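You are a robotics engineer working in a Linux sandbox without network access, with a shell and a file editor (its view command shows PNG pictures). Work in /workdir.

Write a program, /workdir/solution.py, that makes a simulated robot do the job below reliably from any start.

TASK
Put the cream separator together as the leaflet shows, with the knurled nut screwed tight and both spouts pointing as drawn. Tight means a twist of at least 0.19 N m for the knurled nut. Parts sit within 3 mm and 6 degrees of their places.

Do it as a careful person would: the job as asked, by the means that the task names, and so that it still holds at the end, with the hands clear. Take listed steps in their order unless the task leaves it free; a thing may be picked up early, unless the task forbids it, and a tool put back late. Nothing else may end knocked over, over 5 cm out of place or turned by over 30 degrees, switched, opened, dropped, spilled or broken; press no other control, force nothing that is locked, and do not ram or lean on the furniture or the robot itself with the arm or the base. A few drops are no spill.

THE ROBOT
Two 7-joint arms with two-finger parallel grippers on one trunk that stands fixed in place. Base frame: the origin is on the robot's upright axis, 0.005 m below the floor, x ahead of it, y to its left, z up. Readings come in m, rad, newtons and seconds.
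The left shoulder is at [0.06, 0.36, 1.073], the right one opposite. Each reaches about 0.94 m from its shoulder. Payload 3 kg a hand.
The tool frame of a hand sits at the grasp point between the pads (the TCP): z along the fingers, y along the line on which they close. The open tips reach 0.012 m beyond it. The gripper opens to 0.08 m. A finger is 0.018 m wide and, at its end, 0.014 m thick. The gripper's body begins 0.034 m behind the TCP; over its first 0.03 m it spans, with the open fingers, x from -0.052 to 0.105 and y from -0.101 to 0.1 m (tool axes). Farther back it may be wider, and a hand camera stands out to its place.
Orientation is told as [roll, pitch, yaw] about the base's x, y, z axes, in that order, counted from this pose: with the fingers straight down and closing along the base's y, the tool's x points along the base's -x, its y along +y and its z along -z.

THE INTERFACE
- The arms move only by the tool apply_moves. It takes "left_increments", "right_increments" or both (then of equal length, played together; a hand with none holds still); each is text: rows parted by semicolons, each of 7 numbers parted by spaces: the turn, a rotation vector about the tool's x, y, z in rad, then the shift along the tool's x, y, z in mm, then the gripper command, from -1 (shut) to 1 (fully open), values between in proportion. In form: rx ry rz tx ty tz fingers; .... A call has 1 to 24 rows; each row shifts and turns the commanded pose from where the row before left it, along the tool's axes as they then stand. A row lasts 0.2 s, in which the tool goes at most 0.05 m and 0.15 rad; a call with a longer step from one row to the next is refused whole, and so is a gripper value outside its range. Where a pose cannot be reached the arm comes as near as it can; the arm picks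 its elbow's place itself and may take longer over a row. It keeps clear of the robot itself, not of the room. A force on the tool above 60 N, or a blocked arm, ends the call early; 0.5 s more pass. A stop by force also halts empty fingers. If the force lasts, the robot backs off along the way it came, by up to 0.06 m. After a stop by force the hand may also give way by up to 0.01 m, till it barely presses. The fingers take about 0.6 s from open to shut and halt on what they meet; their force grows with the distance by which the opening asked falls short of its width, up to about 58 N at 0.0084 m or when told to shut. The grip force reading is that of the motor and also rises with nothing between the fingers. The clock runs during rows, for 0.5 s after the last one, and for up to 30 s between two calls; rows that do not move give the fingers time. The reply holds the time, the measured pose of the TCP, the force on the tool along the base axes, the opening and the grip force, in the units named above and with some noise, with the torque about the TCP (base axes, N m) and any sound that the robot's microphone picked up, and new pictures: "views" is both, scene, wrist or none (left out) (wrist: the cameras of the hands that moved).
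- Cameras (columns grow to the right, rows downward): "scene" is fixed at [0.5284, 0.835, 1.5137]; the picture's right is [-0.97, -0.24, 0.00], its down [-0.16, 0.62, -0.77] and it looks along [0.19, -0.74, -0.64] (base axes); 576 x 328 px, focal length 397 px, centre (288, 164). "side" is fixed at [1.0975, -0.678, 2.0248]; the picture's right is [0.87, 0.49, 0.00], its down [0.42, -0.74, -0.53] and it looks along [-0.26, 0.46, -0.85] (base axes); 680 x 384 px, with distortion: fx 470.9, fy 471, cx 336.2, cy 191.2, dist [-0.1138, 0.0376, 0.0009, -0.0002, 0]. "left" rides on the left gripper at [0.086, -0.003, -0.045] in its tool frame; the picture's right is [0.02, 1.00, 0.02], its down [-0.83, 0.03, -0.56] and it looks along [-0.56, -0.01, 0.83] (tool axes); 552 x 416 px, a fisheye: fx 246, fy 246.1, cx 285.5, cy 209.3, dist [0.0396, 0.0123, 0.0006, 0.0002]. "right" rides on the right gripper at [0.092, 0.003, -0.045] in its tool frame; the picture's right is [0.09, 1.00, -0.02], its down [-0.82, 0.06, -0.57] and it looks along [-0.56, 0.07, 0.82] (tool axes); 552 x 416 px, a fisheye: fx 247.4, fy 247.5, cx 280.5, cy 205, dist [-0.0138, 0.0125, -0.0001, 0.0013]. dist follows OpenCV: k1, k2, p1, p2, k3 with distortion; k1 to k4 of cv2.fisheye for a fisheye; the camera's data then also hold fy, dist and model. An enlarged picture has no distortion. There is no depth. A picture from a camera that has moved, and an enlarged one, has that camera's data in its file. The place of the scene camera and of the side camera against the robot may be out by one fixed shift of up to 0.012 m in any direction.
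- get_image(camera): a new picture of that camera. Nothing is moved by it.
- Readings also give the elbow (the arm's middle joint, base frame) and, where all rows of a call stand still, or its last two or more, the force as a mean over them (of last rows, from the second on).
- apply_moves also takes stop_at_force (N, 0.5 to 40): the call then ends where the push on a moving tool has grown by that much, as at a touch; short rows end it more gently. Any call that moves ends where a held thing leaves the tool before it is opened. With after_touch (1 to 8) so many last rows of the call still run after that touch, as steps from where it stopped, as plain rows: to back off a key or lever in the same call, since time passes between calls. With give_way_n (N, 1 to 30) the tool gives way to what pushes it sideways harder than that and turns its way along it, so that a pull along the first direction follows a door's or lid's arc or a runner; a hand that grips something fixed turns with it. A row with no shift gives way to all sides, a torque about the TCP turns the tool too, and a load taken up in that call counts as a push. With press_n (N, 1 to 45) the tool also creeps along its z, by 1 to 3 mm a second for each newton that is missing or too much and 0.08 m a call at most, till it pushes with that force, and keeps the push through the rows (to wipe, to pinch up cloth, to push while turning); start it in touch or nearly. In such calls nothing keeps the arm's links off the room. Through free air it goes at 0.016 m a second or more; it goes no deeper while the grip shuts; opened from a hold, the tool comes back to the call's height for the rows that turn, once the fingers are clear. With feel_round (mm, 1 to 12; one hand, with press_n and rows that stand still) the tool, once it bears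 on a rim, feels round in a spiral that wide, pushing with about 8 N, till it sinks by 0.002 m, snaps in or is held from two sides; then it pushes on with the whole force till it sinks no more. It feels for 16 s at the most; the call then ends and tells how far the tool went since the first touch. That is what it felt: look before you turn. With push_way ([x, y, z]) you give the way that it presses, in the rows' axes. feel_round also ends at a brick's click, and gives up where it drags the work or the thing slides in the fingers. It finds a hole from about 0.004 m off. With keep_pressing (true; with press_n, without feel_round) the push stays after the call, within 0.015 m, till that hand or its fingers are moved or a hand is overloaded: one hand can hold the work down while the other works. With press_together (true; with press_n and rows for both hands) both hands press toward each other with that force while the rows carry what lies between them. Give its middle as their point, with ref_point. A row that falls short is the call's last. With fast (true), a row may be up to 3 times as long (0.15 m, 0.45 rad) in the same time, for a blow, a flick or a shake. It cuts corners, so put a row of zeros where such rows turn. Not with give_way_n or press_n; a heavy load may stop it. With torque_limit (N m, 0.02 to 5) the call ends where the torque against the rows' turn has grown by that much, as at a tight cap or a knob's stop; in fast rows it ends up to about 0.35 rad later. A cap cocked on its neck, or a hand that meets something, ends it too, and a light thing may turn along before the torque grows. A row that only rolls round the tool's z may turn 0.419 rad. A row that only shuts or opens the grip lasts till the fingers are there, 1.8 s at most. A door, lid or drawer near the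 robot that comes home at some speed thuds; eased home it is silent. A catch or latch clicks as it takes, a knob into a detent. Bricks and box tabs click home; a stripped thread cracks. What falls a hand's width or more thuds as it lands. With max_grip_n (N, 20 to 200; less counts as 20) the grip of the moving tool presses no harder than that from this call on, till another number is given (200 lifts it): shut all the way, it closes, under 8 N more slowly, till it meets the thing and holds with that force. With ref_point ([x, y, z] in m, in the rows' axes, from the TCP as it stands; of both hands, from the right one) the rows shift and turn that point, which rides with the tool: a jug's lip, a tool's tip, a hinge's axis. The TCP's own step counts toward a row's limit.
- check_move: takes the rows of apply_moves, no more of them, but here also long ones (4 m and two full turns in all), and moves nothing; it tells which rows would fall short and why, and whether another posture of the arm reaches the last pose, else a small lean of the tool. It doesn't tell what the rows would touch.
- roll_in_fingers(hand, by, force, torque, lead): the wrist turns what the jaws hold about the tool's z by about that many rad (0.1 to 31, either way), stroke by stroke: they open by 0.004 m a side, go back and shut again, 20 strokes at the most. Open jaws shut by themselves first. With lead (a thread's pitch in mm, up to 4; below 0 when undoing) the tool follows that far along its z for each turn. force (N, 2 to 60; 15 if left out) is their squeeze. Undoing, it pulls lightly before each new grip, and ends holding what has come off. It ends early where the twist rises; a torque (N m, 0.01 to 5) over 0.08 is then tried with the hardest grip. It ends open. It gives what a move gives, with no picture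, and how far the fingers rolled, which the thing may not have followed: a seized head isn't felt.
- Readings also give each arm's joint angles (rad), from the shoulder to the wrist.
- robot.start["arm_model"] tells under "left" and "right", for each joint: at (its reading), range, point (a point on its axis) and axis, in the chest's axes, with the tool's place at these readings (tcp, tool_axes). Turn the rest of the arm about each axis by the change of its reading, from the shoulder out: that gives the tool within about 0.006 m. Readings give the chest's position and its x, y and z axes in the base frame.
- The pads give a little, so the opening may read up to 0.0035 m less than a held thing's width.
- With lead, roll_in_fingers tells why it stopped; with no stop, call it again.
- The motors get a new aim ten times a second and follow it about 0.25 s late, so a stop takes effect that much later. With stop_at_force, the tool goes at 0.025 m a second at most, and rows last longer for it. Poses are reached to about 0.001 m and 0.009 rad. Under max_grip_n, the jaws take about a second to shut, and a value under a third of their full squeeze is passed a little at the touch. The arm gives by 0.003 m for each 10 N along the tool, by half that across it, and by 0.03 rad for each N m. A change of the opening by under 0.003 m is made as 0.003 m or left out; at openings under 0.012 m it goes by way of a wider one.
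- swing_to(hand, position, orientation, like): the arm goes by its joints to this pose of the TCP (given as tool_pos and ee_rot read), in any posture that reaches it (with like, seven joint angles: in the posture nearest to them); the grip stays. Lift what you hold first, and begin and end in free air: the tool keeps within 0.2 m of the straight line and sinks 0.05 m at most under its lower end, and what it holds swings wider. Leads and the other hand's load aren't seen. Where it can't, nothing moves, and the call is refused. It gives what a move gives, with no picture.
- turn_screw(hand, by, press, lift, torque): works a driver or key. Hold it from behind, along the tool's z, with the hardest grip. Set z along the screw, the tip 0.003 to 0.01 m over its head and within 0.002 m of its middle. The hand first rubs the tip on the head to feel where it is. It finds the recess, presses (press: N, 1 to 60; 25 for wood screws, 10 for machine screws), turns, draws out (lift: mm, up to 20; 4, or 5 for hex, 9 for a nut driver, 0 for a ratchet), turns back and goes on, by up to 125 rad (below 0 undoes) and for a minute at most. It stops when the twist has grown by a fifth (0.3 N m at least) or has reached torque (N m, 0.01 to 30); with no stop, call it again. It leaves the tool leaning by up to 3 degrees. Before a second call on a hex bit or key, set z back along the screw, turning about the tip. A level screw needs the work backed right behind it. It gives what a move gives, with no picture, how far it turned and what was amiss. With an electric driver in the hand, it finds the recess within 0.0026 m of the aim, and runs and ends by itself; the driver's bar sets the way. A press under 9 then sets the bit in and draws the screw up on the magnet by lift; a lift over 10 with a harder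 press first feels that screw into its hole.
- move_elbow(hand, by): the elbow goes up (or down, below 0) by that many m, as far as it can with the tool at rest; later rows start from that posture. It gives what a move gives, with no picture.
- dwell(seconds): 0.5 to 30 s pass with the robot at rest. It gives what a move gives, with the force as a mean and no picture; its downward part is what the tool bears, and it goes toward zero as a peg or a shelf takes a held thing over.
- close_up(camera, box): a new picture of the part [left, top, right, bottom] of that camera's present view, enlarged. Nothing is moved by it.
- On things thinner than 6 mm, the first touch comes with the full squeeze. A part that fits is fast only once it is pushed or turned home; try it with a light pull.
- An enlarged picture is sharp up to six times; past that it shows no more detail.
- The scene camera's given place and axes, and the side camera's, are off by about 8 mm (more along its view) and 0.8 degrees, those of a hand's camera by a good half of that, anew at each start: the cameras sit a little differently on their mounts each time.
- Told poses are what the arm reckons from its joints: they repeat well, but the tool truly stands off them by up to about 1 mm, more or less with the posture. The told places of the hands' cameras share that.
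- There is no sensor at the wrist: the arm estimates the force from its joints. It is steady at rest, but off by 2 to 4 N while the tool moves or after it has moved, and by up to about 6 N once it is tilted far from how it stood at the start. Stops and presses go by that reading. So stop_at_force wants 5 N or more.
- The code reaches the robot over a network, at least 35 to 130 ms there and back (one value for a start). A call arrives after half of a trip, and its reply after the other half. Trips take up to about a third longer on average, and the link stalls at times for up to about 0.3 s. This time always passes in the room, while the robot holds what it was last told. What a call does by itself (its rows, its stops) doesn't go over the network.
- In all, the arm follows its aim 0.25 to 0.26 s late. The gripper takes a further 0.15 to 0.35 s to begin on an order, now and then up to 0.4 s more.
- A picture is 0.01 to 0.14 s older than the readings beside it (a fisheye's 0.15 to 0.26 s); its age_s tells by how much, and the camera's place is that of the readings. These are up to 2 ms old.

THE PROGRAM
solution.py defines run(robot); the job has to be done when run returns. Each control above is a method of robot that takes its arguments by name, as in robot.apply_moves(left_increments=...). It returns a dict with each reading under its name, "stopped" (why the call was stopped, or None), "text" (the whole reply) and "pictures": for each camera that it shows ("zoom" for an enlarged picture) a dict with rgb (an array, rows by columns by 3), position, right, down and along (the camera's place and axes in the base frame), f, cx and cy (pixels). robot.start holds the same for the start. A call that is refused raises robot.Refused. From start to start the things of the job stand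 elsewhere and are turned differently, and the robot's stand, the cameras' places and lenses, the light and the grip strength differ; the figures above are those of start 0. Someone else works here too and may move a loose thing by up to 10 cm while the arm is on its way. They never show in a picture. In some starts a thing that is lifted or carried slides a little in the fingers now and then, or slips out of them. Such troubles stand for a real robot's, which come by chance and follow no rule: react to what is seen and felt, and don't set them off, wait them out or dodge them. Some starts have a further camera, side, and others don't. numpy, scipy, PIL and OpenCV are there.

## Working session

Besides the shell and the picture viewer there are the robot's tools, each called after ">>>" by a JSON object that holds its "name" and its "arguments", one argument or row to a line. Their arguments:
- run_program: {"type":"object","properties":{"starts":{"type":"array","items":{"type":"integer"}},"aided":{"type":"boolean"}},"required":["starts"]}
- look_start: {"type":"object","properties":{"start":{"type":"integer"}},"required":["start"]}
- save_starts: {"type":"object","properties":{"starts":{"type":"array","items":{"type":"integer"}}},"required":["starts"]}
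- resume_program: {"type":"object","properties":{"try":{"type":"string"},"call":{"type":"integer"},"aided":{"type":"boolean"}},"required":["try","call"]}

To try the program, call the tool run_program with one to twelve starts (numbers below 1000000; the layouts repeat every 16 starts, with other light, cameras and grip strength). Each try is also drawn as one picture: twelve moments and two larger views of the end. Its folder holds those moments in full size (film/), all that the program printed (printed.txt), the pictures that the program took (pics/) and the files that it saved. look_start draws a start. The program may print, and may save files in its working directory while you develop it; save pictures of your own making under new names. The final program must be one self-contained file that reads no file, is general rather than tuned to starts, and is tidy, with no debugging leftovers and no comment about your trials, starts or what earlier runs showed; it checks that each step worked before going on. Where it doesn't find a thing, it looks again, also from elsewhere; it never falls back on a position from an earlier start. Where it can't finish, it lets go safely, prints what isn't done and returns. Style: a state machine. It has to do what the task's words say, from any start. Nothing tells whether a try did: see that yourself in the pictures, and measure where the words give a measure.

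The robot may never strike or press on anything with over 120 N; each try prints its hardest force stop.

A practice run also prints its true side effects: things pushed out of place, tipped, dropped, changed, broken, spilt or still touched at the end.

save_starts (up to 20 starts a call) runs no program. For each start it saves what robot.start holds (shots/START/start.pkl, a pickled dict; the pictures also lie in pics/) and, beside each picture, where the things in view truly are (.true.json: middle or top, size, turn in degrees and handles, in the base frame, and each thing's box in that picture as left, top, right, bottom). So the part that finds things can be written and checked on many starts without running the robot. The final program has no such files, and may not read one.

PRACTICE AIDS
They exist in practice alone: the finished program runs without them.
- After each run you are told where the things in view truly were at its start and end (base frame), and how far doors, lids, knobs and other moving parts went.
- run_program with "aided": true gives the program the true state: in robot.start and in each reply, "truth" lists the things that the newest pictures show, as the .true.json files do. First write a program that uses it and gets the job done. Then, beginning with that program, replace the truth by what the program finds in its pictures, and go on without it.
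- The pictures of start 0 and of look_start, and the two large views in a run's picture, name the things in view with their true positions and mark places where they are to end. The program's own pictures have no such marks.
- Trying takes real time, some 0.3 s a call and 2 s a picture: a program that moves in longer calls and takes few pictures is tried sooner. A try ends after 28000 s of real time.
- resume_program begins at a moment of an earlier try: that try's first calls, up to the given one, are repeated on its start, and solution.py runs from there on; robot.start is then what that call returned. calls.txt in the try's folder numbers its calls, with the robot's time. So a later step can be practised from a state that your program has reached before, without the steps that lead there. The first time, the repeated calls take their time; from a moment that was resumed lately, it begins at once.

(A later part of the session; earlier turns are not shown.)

```bash
cd /workdir/dev && ls && wc -l src/*.py && grep -n "def \|^class " src/50_job.py
```

```text
a.png
b.png
board.py
build.py
cal0.pkl
cal0.py
cal1.py
cal2.py
cal3.py
cal4.py
cal5.py
debug.py
drops.py
e1.py
e2.py
e3.py
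e4.py
e5.py
e6.py
fitshape.py
geo.py
hd.sh
ih.py
ih1.py
ih2.py
last.sh
lc1.py
lc2.py
lc3.py
lc4.py
lc5.py
lf1.py
lf2.py
lf3.py
lg.py
lib0.py
m_scene.png
m_side.png
meas.py
meas2.py
mont.py
p1.py
p2.py
p3.py
p4.py
p5.py
pg.py
sd.py
sd2.py
show.py
snap.py
src
src_v1
src_v10
src_v11
src_v12
src_v13
src_v14
src_v2
src_v3
src_v4
src_v5
src_v6
src_v7
src_v8
src_v9
sub.py
summ.py
t1.py
t10.py
t11.py
t12.py
t13.py
t14.py
t15.py
t16.py
t17.py
t18.py
t19.py
t2.py
t20.py
t21.py
t22.py
t23.py
t24.py
t25.py
t26.py
t27.py
t28.py
t29.py
t30.py
t31.py
t32.py
t33.py
t34.py
t35.py
t5.py
t6.py
t7.py
t8.py
t9.py
x1.py
x2.py
x3.py
x4.py
x5.py
x6.py
x7.py
x8.py
xdrop.py
xfloat.py
xfloat2.py
xq.py
xr.py
xs.py
xv.py
xv2.py
y1.py
y2.py
   105 src/10_geometry.py
   308 src/20_shapes.py
   487 src/30_vision.py
   264 src/40_hand.py
  1005 src/50_job.py
  2169 total
6:class Step:
58:class Grip:
66:    def over(self, part, gap):
71:class Assembly:
74:    def __init__(self, robot):
90:    def run(self):
95:    def advance(self, state):
103:    def again(self, state):
111:    def step(self):
115:    def holding(self):
121:    def laden(self):
125:    def obstacles(self, *without, floor=0.0):
134:    def built_part(self, shape):
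137:    def neighbours(self, body):
141:    def use(self, hand):
149:    def nearest_hand(self, place):
153:    def travel(self, goal):
165:    def unwind(self):
172:    def way_over(self, goal):
188:    def view_of(self, target, distance, radius, yaw=0.0, pitch=0.0, aside=0.0):
201:    def tool_at(self, height):
205:    def foot_height(self):
210:    def find_base(self):
223:    def measure_base(self):
257:    def see_fingers(self):
266:    def read_leaflet(self):
286:    def overview(self, hand, x, y):
292:    def survey(self):
304:        def doubt(body):
316:    def map_board(self):
330:    def confirm(self, guesses):
345:    def look_for(self):
366:    def leads(self, lost):
381:    def standing_round(self, body):
390:    def seen_on_seat(self):
399:    def grips(self, hand, part, hold, yaws):
407:        def grip(taken, carried):
427:    def ring_stances(self, ring, yaw, side):
438:    def on_rails(self, part):
441:    def plan_seating(self, grip):
457:    def plan_grip(self, part, obstacles):
481:    def drawbacks(self, part, grip):
492:    def choose(self):
505:    def others_near(self, body):
509:    def in_the_way(self, part):
515:    def hemmed_in(self):
524:    def plan_pull(self, part, obstacles):
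541:    def draw_near(self):
558:    def approach(self):
588:    def take(self):
608:    def clear_rail(self):
615:    def way_out(self):
628:    def shut(self, grip):
638:    def release(self, opening):
642:    def see_in_hand(self):
655:    def hand_over(self):
666:        def trouble(option):
693:    def carry(self):
705:    def line_up(self):
720:    def lowest_foot(self):
726:    def lower(self):
745:    def find_flats(self):
760:    def turn_plug(self):
767:    def press_home(self):
778:    def lay_ring(self):
790:    def let_go(self):
796:    def screw(self):
823:    def inspect(self, seated, lowest=0.0):
849:    def sits_right(self, seen, seated, within=0.0026):
858:    def check(self):
880:    def tuck_ring(self):
898:    def review(self):
919:    def turn_spout(self):
938:    def free_spots(self, obstacles):
953:    def set_down(self):
970:    def recover(self):
991:    def finish(self):
1004:def run(robot):
```

```bash
cd /workdir/dev && cat pg.py snap.py xdrop.py build.py
```

```text
from snap import *
job,name=snap('096_start111',409); self=job
part=job.part; print(name,desc(part),job.table,job.size)
obstacles=self.obstacles(part)
obstacles = obstacles[gaps(part.middle[None], obstacles)[0][0] < 0.35]
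tilt = tilt_of(part.pose)
yaws = np.arctan2(part.pose[2, 1], part.pose[2, 0]) + ALL_ROUND[abs(np.sin(ALL_ROUND)) < 0.2 / tilt]
for hand, hold in product(self.hands, part.shape.holds):
    if abs(hold.angle - tilt) < 1.2:
        for cost, grip in self.grips(hand, part, hold, yaws):
            if grip.tool[2,2]<-0.7:
                hull = np.minimum(hand.hull(grip.opening), (1, 1, TIP - 0.008))
                P=np.vstack([apply(grip.tool, hull), hand.forearm(grip.tool)]); G=np.maximum(*gaps(P,obstacles)); i,j=np.unravel_index(G.argmin(),G.shape)
                l,y=lean_and_yaw(grip.tool)
                print(hand.side,hold.z,'yaw %.0f lean %.2f'%(np.degrees(y),np.linalg.norm(l)),'strain %.2f %.2f reach %.3f twist %.2f'%(hand.strain(grip.tool),hand.strain(shift(z=.12)@grip.tool),hand.spare_reach(grip.tool),hand.twist(grip.tool)),'room %.3f'%G.min(),apply(inverse(grip.tool),P[i])*1e3,obstacles[j]*1e3)
print(job.hands[0].twist_range,job.hands[1].twist_range)
"""from snap import * ; job,state=snap(run,call)"""
import io,types
from show import *
np.set_printoptions(suppress=True,precision=1,linewidth=200)
class FakeRobot:
    class Refused(Exception): pass
def snap(run,n):
    S=pickle.load(open(f'/workdir/runs/{run}/snaps.pkl','rb')); import show
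    class U(pickle.Unpickler):
        def persistent_load(s,k): return ALL.get(k[1],NUT) if k[0]=='shape' else STEPS[k[1]] if k[0]=='step' else FakeRobot if k[0]=='spy' else np.zeros(k[1],np.uint8) if k[0]=='arr' else getattr(show,k[1])
    job,name,_=U(io.BytesIO(S[n])).load(); return job,name
def desc(b): return '%s %s h%.0f t%.0f m%.2f' % (b.shape.name, b.middle * 1e3, np.degrees(heading_of(b.pose)), np.degrees(tilt_of(b.pose)), b.match)

MOST_SETBACKS = 6
def experiment(job, spy):
    rng = np.random.default_rng(int(abs(spy.start['right_tool_pos'][0]) * 1e4))
    dropped = CUR.setdefault('dropped', set())
    if RESUME: dropped.add(job.todo[0])
    _move = Hand.move
    def move(self, *goals, **k):
        if CUR['state'] == 'carry' and job.step not in dropped and job.part.shape is job.step.shape and job.step.shape in DROPS and len(goals) > 3:
            dropped.add(job.step); n = int(rng.integers(1, max(2, min(9, len(goals) - 3))))
            _move(self, *goals[:n]); self.jaw = min(0.08, job.grip.hold.width * job.size + 0.002)
            _move(self, *goals[n:n + 2], max_grip_n=200); _move(self, self.aim, self.aim); self.set_jaw(0)
            log('PRINT DROP', job.step.shape.name, n, place_of(self.pose) * 1e3, self.opening)
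            return False
        return _move(self, *goals, **k)
    Hand.move = move
    state = getattr(job, CUR.get('name') or 'find_base')
    while state:
        if state == job.finish and job.todo:
            s = job.step.shape; print('FAIL', s.name, '@%d' % spy.n)
            if job.holding or s in (MILK, CREAM, CHAMBER, TANK, PLUG): return
            gone = {BOWL: (BOWL, RING, DISC, TOP_DISC, HOOD, NUT), DISC: (DISC, TOP_DISC), HOOD: (HOOD, NUT)}.get(s, (s,))
            job.todo = [t for t in job.todo if t.shape not in gone]; job.part, job.setbacks, job.failed_grips = None, 0, []
            state = job.choose
        state = job.advance(state)
DROPS = (BOWL, RING, DISC, TOP_DISC, HOOD, NUT, MILK, CREAM, CHAMBER, FLOAT, TANK, PLUG)
"""build.py [final] [stop=EXPR] [resume=RUNDIR:CALL] [exp=FILE] [verbose]"""
import sys,glob,pickle,base64
A=dict((a.split('=',1)+[1])[:2] for a in sys.argv[1:])
s=''.join(open(f).read() for f in sorted(glob.glob('/workdir/dev/src/*.py')))
if 'final' not in A:
    res=None
    if 'resume' in A:
        d,n=A['resume'].split(':'); res=base64.b64encode(pickle.load(open(f'/workdir/runs/{d}/snaps.pkl','rb'))[int(n)]).decode()
    s+=f"\nSTOP={A.get('stop')!r}\nSKIP={A.get('skip')!r}\nRESUME={res!r}\nVERBOSE={'verbose' in A}\n"+open('/workdir/dev/debug.py').read()
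    if 'exp' in A: s+=open(A['exp']).read()
compile(s,'solution.py','exec'); open('/workdir/solution.py','w').write(s)
```

```bash
cd /workdir/dev && sed -n 1,210p src/50_job.py
```

```text
# ---------------------------------------------------------------------------------------------
# The job
# ---------------------------------------------------------------------------------------------

@dataclass(eq=False)
class Step:
    """One picture of the leaflet. Heights are those of the part's foot, in mm over the table."""
    shape: Shape
    onto: Shape                     # the part that centres it
    seat: float
    clear: float                    # above this height it passes over all that is built
    slack: float = 0.0              # so much higher it may stand till the nut has drawn it down
    follow: float = 1.0             # share of the lower part's offset that it has to go along with


STEPS = [
    Step(BOWL, BASE, 72, 88),
    Step(RING, BOWL, 80.4, 158),
    *(Step(DISC, BOWL, 82 + 4.35 * i, 146, 0.75 * i) for i in range(4)),
    Step(TOP_DISC, BOWL, 99.4, 146, 2.5),
    Step(HOOD, BOWL, 84, 146),
    Step(NUT, BOWL, 134, 146),
    Step(MILK, BASE, 66, 146),
    Step(CREAM, MILK, 112, 146, follow=0.7),
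    Step(CHAMBER, CREAM, 142, 148, follow=0.7),
    Step(FLOAT, CHAMBER, 155, 188, follow=0.5),
    Step(TANK, CHAMBER, 182, 188, follow=0.8),
    Step(PLUG, TANK, 186, 261),
]
SPINDLE_FLATS, OVER_BOWL_RIM, RING_RELEASE = 84, 89.8, 96.7
THREAD_START, TUBE_TOP, PLUG_ENTERED = 139, 146, 209.5
LEVELS = {DISC: 19, TOP_DISC: 19, RING: 19, NUT: 10, PLUG: 10}      # on the drying board
ALL_LEVELS = np.array([0, 10, 19])
SUPPORTS = {DISC: [(0, 0, 13, 37), *product((-19, 19), (-92, -55, -17, 20), (26,), (10,))],
            TOP_DISC: [(0, 0, 13, 37), (-225, 0, 13, 37)],
            RING: [(x, 0, 19, 19) for x in (-24, 0, 24)]}           # columns: x, y, radius, top
ALL_ROUND = np.radians(np.arange(0, 360, 7.5))
USUAL_TABLE = 0.74
SURVEY_SPOTS = [(0.6, 0.15), (0.86, 0.15), (0.86, 0.45), (0.6, 0.45)]       # mirrored on the right
BASE_VIEWS = [                      # a hand camera's distance, yaw, pitch and offset to the side
    (0.34, 0, 0.3, 0), (0.21, 1.3, 0, 0), (0.3, 0.7, -0.3, 0), (0.2, 0.2, -0.15, 0.1),
    (0.18, 0, 0, 0), (0.2, -0.2, -0.15, -0.1), (0.3, -0.7, -0.3, 0), (0.21, -1.3, 0, 0)]
LOOKING_HEIGHTS = (0.08, 0.02)      # of the fingertips over a part that is about to be taken
FULL_GRIP = 200
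RING_SQUEEZE = 0.0016
PLUG_PUSH = 50                      # newtons, as the plug is a push fit
RING_LEAN = 0.5                     # keeps the hand off the bowl's tube when it lays the ring in
NUT_TORQUE, NUT_PITCH = 0.32, 1.5   # well over the 0.19 N m asked, as the torque reading is coarse
DOUBTFUL = 0.3                      # the match of a bent or half hidden thing
SEEN = 0.35                         # the least match for a thing where it is expected
FOUND = 0.45                        # the least match for a thing anywhere else
SURE = 0.7                          # a match that needs no second look
MOST_TWIST = 0.075                  # against the heading that the leaflet draws
MOST_SETBACKS = 12                  # in one step


@dataclass(eq=False)
class Grip:
    hand: Hand
    hold: Hold
    tool: np.ndarray                # the tool's pose when the jaws shut
    held: np.ndarray                # the part's pose in the tool frame
    opening: float                  # the jaws' opening on the way in
    shut: bool = False              # they have been shut on the part and not opened since

    def over(self, part, gap):
        """The tool's pose raised till the fingertips are that far above the part."""
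        return shift(z=part.top + TIP + gap - self.tool[2, 3]) @ self.tool


class Assembly:
    """The state machine. Each state is a method that returns the next state."""

    def __init__(self, robot):
        self.robot = robot
        self.hands = [Hand(robot, "right"), Hand(robot, "left")]
        self.hand = self.hands[0]
        self.size, self.table = MM, USUAL_TABLE
        self.heading = 0.0          # of the base
        self.rails = None           # heading of the drying board and of the rails under the ring
        self.table_top = None       # the area between the parts, which is known to be table
        self.drawn = {}             # headings on the leaflet, counted from the base's
        self.first_seen = {}        # the first pictures of the table, by hand and spot
        self.todo, self.to_review = list(STEPS), [MILK, CREAM]
        self.built, self.loose, self.fixtures = [], [], []
        self.part = self.grip = self.goal = None
        self.setbacks, self.failed_grips = 0, []
        self.tight = False          # the nut has been felt to be tight

    def run(self):
        state = self.find_base
        while state:
            state = self.advance(state)

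    def advance(self, state):
        """Runs a state. A refused call, or a fit that breaks down, counts as a setback too."""
        try:
            return state()
        except (Setback, self.robot.Refused, ValueError, IndexError, cv2.error) as trouble:
            print(f"{state.__name__}: {trouble}")
            return None if state == self.finish else self.again(self.recover)

    def again(self, state):
        """Counts a setback, and goes on with the state unless there have been too many."""
        self.setbacks += 1
        return state if self.setbacks <= MOST_SETBACKS else self.finish

    # ----- Helpers -----

    @property
    def step(self):
        return self.todo[0]

    @property
    def holding(self):
        """Whether a part is in the fingers. The ring is too soft to be felt: it is taken to be."""
        grip = self.grip
        return bool(grip and grip.shut and (grip.hand.squeezing or self.part.shape is RING))

    @property
    def laden(self):
        """Whether it is the working hand that holds a part."""
        return self.holding and self.grip.hand is self.hand

    def obstacles(self, *without, floor=0.0):
        rows = [[0.7, 0.0, 2.0, self.table + floor]]
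        inside = any(body.shape in (FLOAT, PLUG) and apart(body.pose, self.built[0].pose) < 0.01
                     for body in without)
        for body in self.loose if inside else self.built + self.loose:
            if body not in without:
                rows += columns(body)
        return np.array(rows + self.fixtures)

    def built_part(self, shape):
        return next(body for body in self.built if body.shape is shape)

    def neighbours(self, body):
        return [other for other in self.built + self.loose
                if other is not self.part and apart(other.pose, body.pose) < 0.2]

    def use(self, hand):
        """Makes this the working hand and gets the other one out of its way."""
        for other in self.hands:
            if other is not hand and not other.resting:
                self.hand = other
                self.travel(other.rest)
        self.hand = hand

    def nearest_hand(self, place):
        return min(self.hands, key=lambda hand: np.linalg.norm(hand.shoulder - place)
                   - 0.05 * (hand is self.hand))

    def travel(self, goal):
        """Takes the hand to the goal; by way of its rest, if the shoulder has to be unwound."""
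        hand = self.hand
        if hand.winding > (WOUND_UP / 3 if hand.resting else WOUND_UP) and not self.laden:
            self.unwind()
        arrived = hand.move(*self.way_over(goal))
        if not (arrived or hand.reply["stopped"]) and hand.winding > WOUND_UP:
            self.unwind()
            arrived = hand.move(*self.way_over(goal))
        if not arrived:
            raise Setback(f"the {hand.side} arm didn't get there ({hand.reply['stopped'] or 'out of reach'})")

    def unwind(self):
        hand = self.hand
        hand.move(*self.way_over(hand.rest))
        if hand.pose[2, 3] > self.table + 0.35:
            with suppress(self.robot.Refused):
                hand.unwind()

    def way_over(self, goal):
        """Poses up to the goal that clear all in between. A part is carried no higher than need be."""
        hand = self.hand
        way, points, floor = hand.way_to(goal), hand.hull(hand.opening), 90 * self.size
        if self.laden:
            points = np.vstack([points, apply(self.grip.held, self.part.hull)])
            way[:-1] = [shift(z=min(0.0, hand.aim[2, 3] - tool[2, 3])) @ tool for tool in way[:-1]]
            floor = (60 if self.part.shape is RING else 15) * self.size
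        obstacles, heights = self.obstacles(floor=floor), []
        for tool in way:
            beside, above = gaps(np.vstack([apply(tool, points), hand.forearm(tool)]), obstacles)
            heights.append(tool[2, 3] + max(0.0, 0.02 - above[beside < 0.02].min()))
        index = np.arange(len(way))
        heights = (heights - 0.04 * np.maximum(abs(index[:, None] - index) - 1, 0)).max(1)
        return [hand.drawn_in(shift(z=z - tool[2, 3]) @ tool) for tool, z in zip(way, heights)] + [goal]

    def view_of(self, target, distance, radius, yaw=0.0, pitch=0.0, aside=0.0):
        """Goes to look at a target, from as near to the asked side as the arm reaches."""
        hand = self.hand
        hand.jaw, obstacles = WIDE_OPEN, self.obstacles()
        for more, share in product((0, 0.07, 0.15, 0.25), (1, 0.7, 0.4, 0)):
            for back in np.arange(0, 0.85 - 0.5 * share, 0.05):
                tool = hand.viewpoint(target, distance + more, hand.bearing(target) + yaw * share,
                                      pitch - back, aside)
                if hand.strain(tool) < 0.6 and hand.room(tool, WIDE_OPEN, obstacles) > 0.015:
                    self.travel(tool)
                    return hand.look(target, radius)
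        raise OutOfSight(f"the {hand.side} hand can't get a view of the place")

    def tool_at(self, height):
        """The tool's pose with the held part on the separator's axis, its foot at that height."""
        return self.goal @ shift(z=height * self.size) @ inverse(self.grip.held)

    def foot_height(self):
        return ((self.hand.pose @ self.grip.held)[2, 3] - self.goal[2, 3]) / self.size

    # ----- Getting to know the scene -----

    def find_base(self):
```

```bash
cd /workdir/dev && sed -n 326,705p src/50_job.py
```

```text
                place = apply(standing(body.middle, self.rails), np.array([x, y, 0]) * self.size)
                self.fixtures.append([*place[:2], radius * self.size, self.table + top * self.size])
        return self.choose

    def confirm(self, guesses):
        """Looks at a doubtful find from two sides. Gives it as it lies; a match of 0 rules it out."""
        body = guesses[0]
        self.use(self.nearest_hand(body.middle))
        views = [self.view_of(body.middle, 0.2 + body.extent, body.extent + 0.03, yaw + 0.1 * self.setbacks)
                 for yaw in (0.6, -1.0)]
        others = self.neighbours(body)
        seen = locate(views, guesses, others)
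        if tilt_of(seen.pose) < 0.1:
            stands = refine(views, seen.straightened(), UPRIGHT, others)
            seen = stands if stands.match > seen.match - 0.05 else seen
        rests = -0.006 < seen.bottom - self.table < 0.1 and stands_free(seen, others)
        near = np.linalg.norm(seen.middle - self.hand.shoulder) < FULL_REACH + seen.extent
        return seen if rests and near and has_its_colour(views[0], seen) else seen.at(seen.pose)

    def look_for(self):
        """Looks for the part that is due: round its last place first, then all over the table."""
        shape, last = self.step.shape, self.built[0]
        if self.part and self.part.shape is shape:
            last = self.part
            self.loose = [body for body in self.loose if body is not last]
            if apart(last.pose, self.built[0].pose) < 0.1 and self.seen_on_seat():
                return self.check
        finds = []
        for guesses in self.leads(Body(shape, shift(*last.middle[:2], self.table), self.size)):
            with suppress(OutOfSight):
                finds.append(self.confirm(guesses))
            if best_of(finds, FOUND):
                break
        seen = best_of(finds, DOUBTFUL if shape is RING or self.setbacks > 2 else FOUND)
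        if seen is None:
            raise Setback(f"the {shape.name} wasn't found")
        self.part = seen
        self.loose.append(seen)
        return self.choose

    def leads(self, lost):
        """Guesses at a lost part, place by place: standing nearby, fallen over, standing anywhere."""
        yield from self.standing_round(lost)
        spots = sorted(self.first_seen, key=lambda spot: apart(shift(*spot[1:]), lost.pose))
        tried = []
        for hand, x, y in spots:
            places = new_things(self.overview(hand, x, y), self.first_seen[hand, x, y],
                                lost.centred((x, y, self.table + 0.02)), self.built + self.loose)
            for place in sorted(places, key=lambda place: np.linalg.norm(place - lost.middle)):
                if all(np.linalg.norm(place - other) > 0.015 for other in tried):
                    tried.append(place)
                    yield tumbled(lost.centred(place))
        for _, x, y in spots:
            yield from self.standing_round(lost.at(shift(x, y, self.table)))

    def standing_round(self, body):
        self.use(self.nearest_hand(body.middle))
        view = self.view_of(body.middle, 0.42, 0.19, 0.5 * np.sin(2 * self.setbacks - 2), 0.25)
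        guesses = [guess for level in ALL_LEVELS * self.size
                   for guess in upright(body.at(shift(z=level) @ body.pose))]
        found = candidates(view, guesses, 0.2, 12, self.built + self.loose)
        return [[find] + [guess for guess in tumbled(find) if 0.1 < tilt_of(guess.pose) < 0.4]
                for find in best_few(found, 2) if find.match > 0.55]

    def seen_on_seat(self):
        self.goal = standing(place_of(self.hand.base.pose), heading_of(self.part.pose))
        seated = self.part.at(self.goal @ shift(z=self.step.seat * self.size))
        below = self.built[-1]      # a disc that is already on must not be taken for the lost one
        seen = self.inspect(seated, below.middle[2] + 0.0022 if below.shape is seated.shape else 0.0)
        return seen and seen.match > (SEEN if seen.shape is RING else FOUND)

    # ----- Taking a part -----

    def grips(self, hand, part, hold, yaws):
        """Ways to take a part by a hold, each with a cost. The yaws turn about the part's axis."""
        shape = part.shape
        opening = min(WIDE_OPEN, hold.width * part.size + (0.012 if shape is RING else 0.016))
        fingers = shift(z=TIP) @ FINGERS_DOWN
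        if tilt_of(part.pose) < 0.2 and not hold.radius:    # the jaws will set it straight
            part = part.straightened()

        def grip(taken, carried):
            return Grip(hand, hold, part.pose @ taken, inverse(carried), opening)

        for yaw in (0, np.pi) if shape is PLUG and not hold.angle else yaws:
            centre = standing(UP * hold.z * part.size, yaw) @ turn(y=-hold.angle)
            if not hold.radius:
                for lean in steps(shape.lean, 0.075):
                    height = TIP * np.cos(lean) + 0.008 * abs(np.sin(lean)) - 0.006 * np.sin(hold.angle)
                    tool = centre @ shift(z=height) @ turn(y=lean) @ FINGERS_DOWN
                    yield 3 * abs(lean), grip(tool, tool)
                continue
            for side in (-1, 1):
                wall = centre @ shift(y=side * hold.radius * part.size)
                if shape is RING:
                    for cost, stance in self.ring_stances(part, yaw, side):
                        yield cost, grip(wall @ stance @ fingers, wall @ turn(x=-side * RING_LEAN) @ fingers)
                elif not shape.period or abs(wrapped(yaw + side * np.pi / 2)) > 0.55:
                    for lean in np.arange(0, 0.31, 0.05):
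                        yield 12 * lean, grip(wall @ turn(x=-side * lean) @ fingers, wall @ fingers)

    def ring_stances(self, ring, yaw, side):
        """How the fingertips get round the ring and miss its rails, each way with a cost.

        Beside the rails they lean, and the outer one comes first, as it scoops the ring up.
        """
        across = abs(np.cos(heading_of(ring.pose) + yaw - self.rails))
        if across < 0.05 or not self.on_rails(ring):
            return [(0, shift())]
        return [(12 * (0.35 - lean), turn(x=-side * lean) @ shift(y=-side * 0.002))
                for lean in (0.35, 0.3, 0.25, 0.2) if across > 0.95]

    def on_rails(self, part):
        return part.shape is RING and abs(part.bottom - self.table - LEVELS[RING] * self.size) < 0.005

    def plan_seating(self, grip):
        """What it costs to put the gripped part on, and the heading at which that is best done."""
        hand, step = grip.hand, self.step
        drawn = self.heading + self.drawn.get(step.shape, 0.0)
        options = []
        for off in np.radians(np.arange(-180, 180, 15)):
            axis = standing(place_of(hand.base.pose), drawn + off)
            tools = [axis @ shift(z=height * self.size) @ inverse(grip.held)
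                     for height in (step.seat - 3, step.clear + 30)]
            cost = max(hand.strain(tool) for tool in tools)
            cost += 0.1 * abs(hand.twist(tools[0]) - hand.twist(grip.tool))
            if step.shape.period and abs(wrapped(off, step.shape.period)) > 0.01:
                cost += 3 + abs(wrapped(off, step.shape.period))
            options.append((cost, drawn + off))
        return min(options)

    def plan_grip(self, part, obstacles):
        """The best grip that has room, or None."""
        obstacles = obstacles[gaps(part.middle[None], obstacles)[0][0] < 0.35]
        tilt = tilt_of(part.pose)
        yaws = ALL_ROUND + self.rails - heading_of(part.pose)
        if tilt > 0.2:                                      # the jaws are to close along a level line
            yaws = np.arctan2(part.pose[2, 1], part.pose[2, 0]) + ALL_ROUND[abs(np.sin(ALL_ROUND)) < 0.2 / tilt]
        options = [(cost + max(hand.strain(grip.tool), hand.strain(shift(z=0.12) @ grip.tool))
                    + 0.2 * (hand is not self.hand) + 3 * (hold.angle > 0), grip)
                   for hand, hold in product(self.hands, part.shape.holds) if abs(hold.angle - tilt) < 1.2
                   for cost, grip in self.grips(hand, part, hold, yaws) if grip.tool[2, 2] < -0.7]
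        best, least = None, np.inf
        for cost, grip in sorted(options, key=lambda option: option[0]):
            if cost >= least:
                break
            room = grip.hand.room(grip.tool, grip.opening, obstacles)
            if room < 0.003 - 0.001 * min(self.setbacks, 6):
                continue
            cost += 0.02 / min(room, 0.012) - 0.02 / 0.012
            cost += self.drawbacks(part, grip) if cost < least else 0
            if cost < least:
                best, least = grip, cost
        return best

    def drawbacks(self, part, grip):
        """The costs of a grip that has failed before, meets neighbours or can't reach the seat."""
        others = [body for body in self.built + self.loose
                  if body is not part and 0.01 < apart(body.pose, part.pose) < 0.2]
        eyes = [place_of(grip.over(part, gap) @ grip.hand.mount) for gap in LOOKING_HEIGHTS]
        failures = sum(np.linalg.norm(turn_of(inverse(tool) @ grip.tool)) < 0.5 and apart(tool, grip.tool) < 0.025
                       for tool in self.failed_grips)
        touches = not clear_of(apply(grip.tool, grip.hand.hull(grip.opening)), others, MM)
        cost = 2 * failures + 4 * touches + 2 * sum(part.share_hidden(eye, others) for eye in eyes)
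        return cost + (min(self.plan_seating(grip)[0], 8) if grip.hold is self.step.shape.hold else 0)

    def choose(self):
        """Picks the next part and its grip, or a part that has to be moved aside first."""
        parts = [body for body in self.loose if body.shape is self.step.shape]
        if not parts:
            return self.look_for
        parts.sort(key=lambda body: apart(body.pose, self.built[0].pose))
        for part in chain(self.hemmed_in(), parts, self.in_the_way(parts[0])):
            self.part, self.grip = part, self.plan_grip(part, self.obstacles(part))
            if self.grip:
                return self.approach
        self.part = parts[0]
        return self.draw_near

    def others_near(self, body):
        return [other for other in self.loose
                if other.shape is not self.step.shape and apart(other.pose, body.pose) < 0.17 + other.radius]

    def in_the_way(self, part):
        """Neighbours without which there would be room to take the part, or to pull it nearer."""
        for plan in (self.plan_grip, self.plan_pull):
            if not plan(part, self.obstacles(part)):
                yield from (body for body in self.others_near(part) if plan(part, self.obstacles(part, body)))

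    def hemmed_in(self):
        """Loose parts that the next wide part on the separator would leave no room to take."""
        shape, base = self.step.shape, self.built[0]
        seat = standing(apply(base.drawing, UP * self.step.seat), self.heading + self.drawn.get(shape, 0.0))
        seated = Body(shape, seat, self.size)
        obstacles = np.vstack([self.obstacles(*self.loose), columns(seated)]) + (0, 0, 0.003, 0)
        return (body for body in self.others_near(base) if shape.radius > BOWL.radius
                and not (clear_of(body.points, [seated]) and self.plan_grip(body, obstacles)))

    def plan_pull(self, part, obstacles):
        """A way to pull a part toward a shoulder, as the hand, its first pose and the shift."""
        tilt, obstacles = tilt_of(part.pose), obstacles[1:]
        radius, top = np.multiply(part.shape.rim if tilt < 1 else part.shape.profile[0], part.size)
        if radius < 29 * part.size or np.sin(tilt) > 0.1:   # it would tip over or roll
            return None
        for length, lean, off, hand in product((0.07, 0.04, 0.02), (0.75, 0.6, 0.45),
                                               sorted(steps(0.9, 0.15), key=abs), self.hands):
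            frame = standing(place_of(part.pose), hand.bearing(part.middle) + off)
            edge = frame @ shift(0.007 - radius, 0, top - 0.005) @ turn(y=-lean)
            tool, pull = edge @ tool_pose((0.009, 0, TIP), np.pi), shift(*-length * frame[:3, 0])
            if hand.strain(tool) < np.inf and 0.004 < min(
                    hand.room(tool, 0.0, obstacles), hand.room(pull @ tool, 0.0, obstacles),
                    clearance(apply(pull, part.points), obstacles)):
                return hand, tool, pull
        return None

    def draw_near(self):
        """Hooks the shut fingertips behind the rim of a part that can't be gripped, and pulls."""
        part, plan = self.part, self.plan_pull(self.part, self.obstacles(self.part))
        if plan is None:
            raise Setback(f"the {part.shape.name} can't be reached")
        hand, tool, pull = plan
        self.use(hand)
        hand.jaw = 0.0
        self.travel(shift(z=0.02) @ tool)
        hand.settle(shift(z=0.008) @ tool, within=MM)
        if not hand.feel_to(tool, pace=0.002):
            hand.rise(0.002)
        hand.feel_to(pull @ hand.aim, 15)
        hand.rise(0.03)
        part.pose = pull @ part.pose
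        return self.again(self.look_for)

    def approach(self):
        """Goes over the part and measures its place from two heights."""
        part, grip, hand = self.part, self.grip, self.grip.hand
        self.use(hand)
        hand.jaw = grip.opening
        levels = hand.base.pose[2, 3] + ALL_LEVELS * self.size
        others = self.neighbours(part)
        seen, views = part, []
        for go, height in zip((self.travel, hand.move), LOOKING_HEIGHTS):
            go(grip.over(part, height))
            if part.share_hidden(place_of(hand.pose @ hand.mount), others) > 0.6:
                continue
            span = 0.006 if views else 0.02
            views.append(hand.look(seen.middle, 0.8 * part.extent + span + 0.005))
            seen = search(views[-1], spun(seen, steps(0.1 * bool(part.shape.period), 0.05)), span, others)
            seen = refine(views[-1:], seen, UPRIGHT, others)
            if seen.match < np.clip(0.5 * part.match, 0.2, SEEN):
                self.failed_grips.append(grip.tool)
                raise Setback(f"the {part.shape.name} is no longer where it was")
        if not views:
            return self.take
        seen = refine(views, seen, UPRIGHT, others)
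        level = levels[abs(levels - seen.pose[2, 3]).argmin()]
        if abs(level - seen.pose[2, 3]) < 0.003 and tilt_of(seen.pose) < 0.01:
            seen = refine(views, on_level(views[-1], seen, level), ON_ITS_LEVEL, others, (2.5, 2))
        grip.tool = seen.pose @ inverse(part.pose) @ grip.tool
        strayed = np.linalg.norm(seen.middle - part.middle) > 0.006
        part.pose = seen.pose
        return self.choose if strayed else self.take

    def take(self):
        part, grip, hand = self.part, self.grip, self.hand
        self.failed_grips.append(grip.tool)
        way_out = self.way_out()
        hand.settle(grip.over(part, 0.004), within=0.6 * MM)
        if not (hand.feel_to(grip.tool, 8, 0.005) or hand.feel_to(grip.tool, 8, 0.002)):
            short = hand.pose[2, 3] - grip.tool[2, 3]       # the tips stop on what a low part lies on
            if short > 0.0015 + max(0, -grip.hold.z * part.size) + 0.002 * (tilt_of(part.pose) > 0.01):
                raise Setback(f"the hand met something on its way to the {part.shape.name}")
            grip.held = grip.held @ inverse(part.pose) @ shift(z=-short) @ part.pose
        if self.on_rails(part):
            self.clear_rail()
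        self.shut(grip)
        self.loose.remove(part)
        if part.shape is PLUG and apart(part.pose, hand.base.pose) < 0.005:
            return self.turn_plug
        if not (all(hand.feel_to(move @ hand.aim, 15) for move in way_out) and hand.rise(0.03)):
            raise Setback(f"the {part.shape.name} didn't come up with the hand")
        return self.carry

    def clear_rail(self):
        """Feels for a rail under the fingers and stands just over it: shutting, they would drag the board."""
        hand, tool = self.hand, self.grip.tool
        hand.feel_to(shift(z=-0.0035) @ tool, 8, 0.002)
        rail = hand.pose[2, 3] - tool[2, 3]
        hand.settle(shift(z=max(rail + 0.0012, -0.0013)) @ tool, side=np.zeros(3))

    def way_out(self):
        """The shifts that bring the part out from under a spout or the tank, if it stands there."""
        part, grip = self.part, self.grip
        roofs = [body for body in self.built if body.shape in (MILK, CREAM, TANK)]
        if part.bottom > self.table + 0.03 or clear_of(part.points, roofs):
            return []
        for length, angle in product(np.arange(0.015, 0.1, 0.015), ALL_ROUND[::2]):
            move = shift(length * np.cos(angle), length * np.sin(angle))
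            if (clear_of(apply(move, part.points), self.neighbours(part), 0.005)
                    and grip.hand.room(move @ grip.tool, grip.opening, self.obstacles(part)) > 0.002):
                return [shift(z=0.004), move]
        raise Setback(f"the {part.shape.name} can't be brought out from under the separator")

    def shut(self, grip):
        hand, shape = grip.hand, self.part.shape
        if shape is RING:
            hand.set_jaw(RING_SQUEEZE, max_grip_n=FULL_GRIP)
        else:
            hand.set_jaw(0, max_grip_n=FULL_GRIP if grip.hold.radius or shape is PLUG else 40)
            if not (hand.squeezing and -0.005 < hand.opening - grip.hold.width * self.size < 0.003):
                raise Setback(f"the {shape.name} isn't between the fingers")
        grip.shut = True

    def release(self, opening):
        self.grip.shut = False
        self.hand.set_jaw(opening, max_grip_n=FULL_GRIP)

    def see_in_hand(self):
        """Measures how the part sits in the fingers. Gives the picture that shows it."""
        part, grip, hand = self.part, self.grip, self.hand
        part.pose = hand.pose @ grip.held
        view = hand.look() if grip.hold.radius else hand.look(part.middle, part.extent + 0.012)
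        seen = hunt([view], part, HELD_BY_WALL if grip.hold.radius else HELD_ACROSS, view.tool)
        if seen.match < DOUBTFUL and self.holding and not grip.hold.radius:
            seen = best_of(swung(hand.look(part.middle, part.extent + 0.04), part), 0.55) or seen
        if seen.match < DOUBTFUL or not self.holding:
            raise Setback(f"the {part.shape.name} isn't seen in the hand")
        part.pose, grip.held = seen.pose, inverse(view.tool) @ seen.pose
        return view

    def hand_over(self):
        """Holds a part that had fallen over out to the other hand, which takes it by its top."""
        part, giver, given = self.part, self.hand, self.grip
        taker = next(hand for hand in self.hands if hand is not giver)
        lean = tilt_of(FINGERS_DOWN @ given.held) / 2
        tool = turn(x=-giver.outward * lean) @ tool_pose((0, 0, 0), -giver.outward * np.pi / 2)
        meeting = np.array([0.56, 0.0, max(body.top for body in self.built) + 0.16])
        self.travel(shift(*meeting - part.at(tool @ given.held).middle) @ tool)
        self.see_in_hand()
        fingers = KDTree(apply(giver.pose, giver.hull(given.opening, 0.004)))

        def trouble(option):
            cost, grip = option
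            gap = fingers.query(apply(grip.tool, taker.hull(grip.opening)))[0].min()
            return cost + taker.strain(grip.tool) + 0.3 * abs(taker.twist(grip.tool)) + 0.02 / min(gap, 0.02)

        grip = min(self.grips(taker, part, part.shape.hold, ALL_ROUND[::2]), key=trouble)[1]
        self.hand, taker.jaw = taker, grip.opening
        self.travel(shift(*0.05 * part.pose[:3, 2]) @ grip.tool)
        before = taker.aim
        try:
            seen = hunt([taker.look(part.middle, part.extent + 0.015)], part, NEAR_ITS_SEAT, shift(*part.middle))
            grip.tool = (seen if seen.match > 0.4 else part).pose @ inverse(grip.held)
            taker.feel_to(grip.tool, 12)
            self.shut(grip)
        except Setback:
            taker.set_jaw(grip.opening)
            taker.move(before)
            self.use(giver)
            raise
        self.grip = grip
        giver.set_jaw(given.opening)
        giver.move(giver.aim @ shift(z=-0.06), pace=0.02)
        self.use(taker)
        return self.carry

    # ----- Putting it on -----

    def carry(self):
        if self.grip.hold.angle:
            return self.hand_over
        cost, heading = self.plan_seating(self.grip)
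        if self.part.shape is not self.step.shape or cost == np.inf:
            return self.set_down
        self.goal = standing(place_of(self.hand.base.pose), heading)
        above = [self.tool_at(self.step.clear + extra) for extra in (25, 50, 75)]
        reached = [tool for tool in above[1:] if self.hand.strain(tool) < 0.5]
        self.travel(reached[-1] if reached and self.part.shape is TANK else above[0])
        return self.lay_ring if self.part.shape is RING else self.line_up

    def line_up(self):
```

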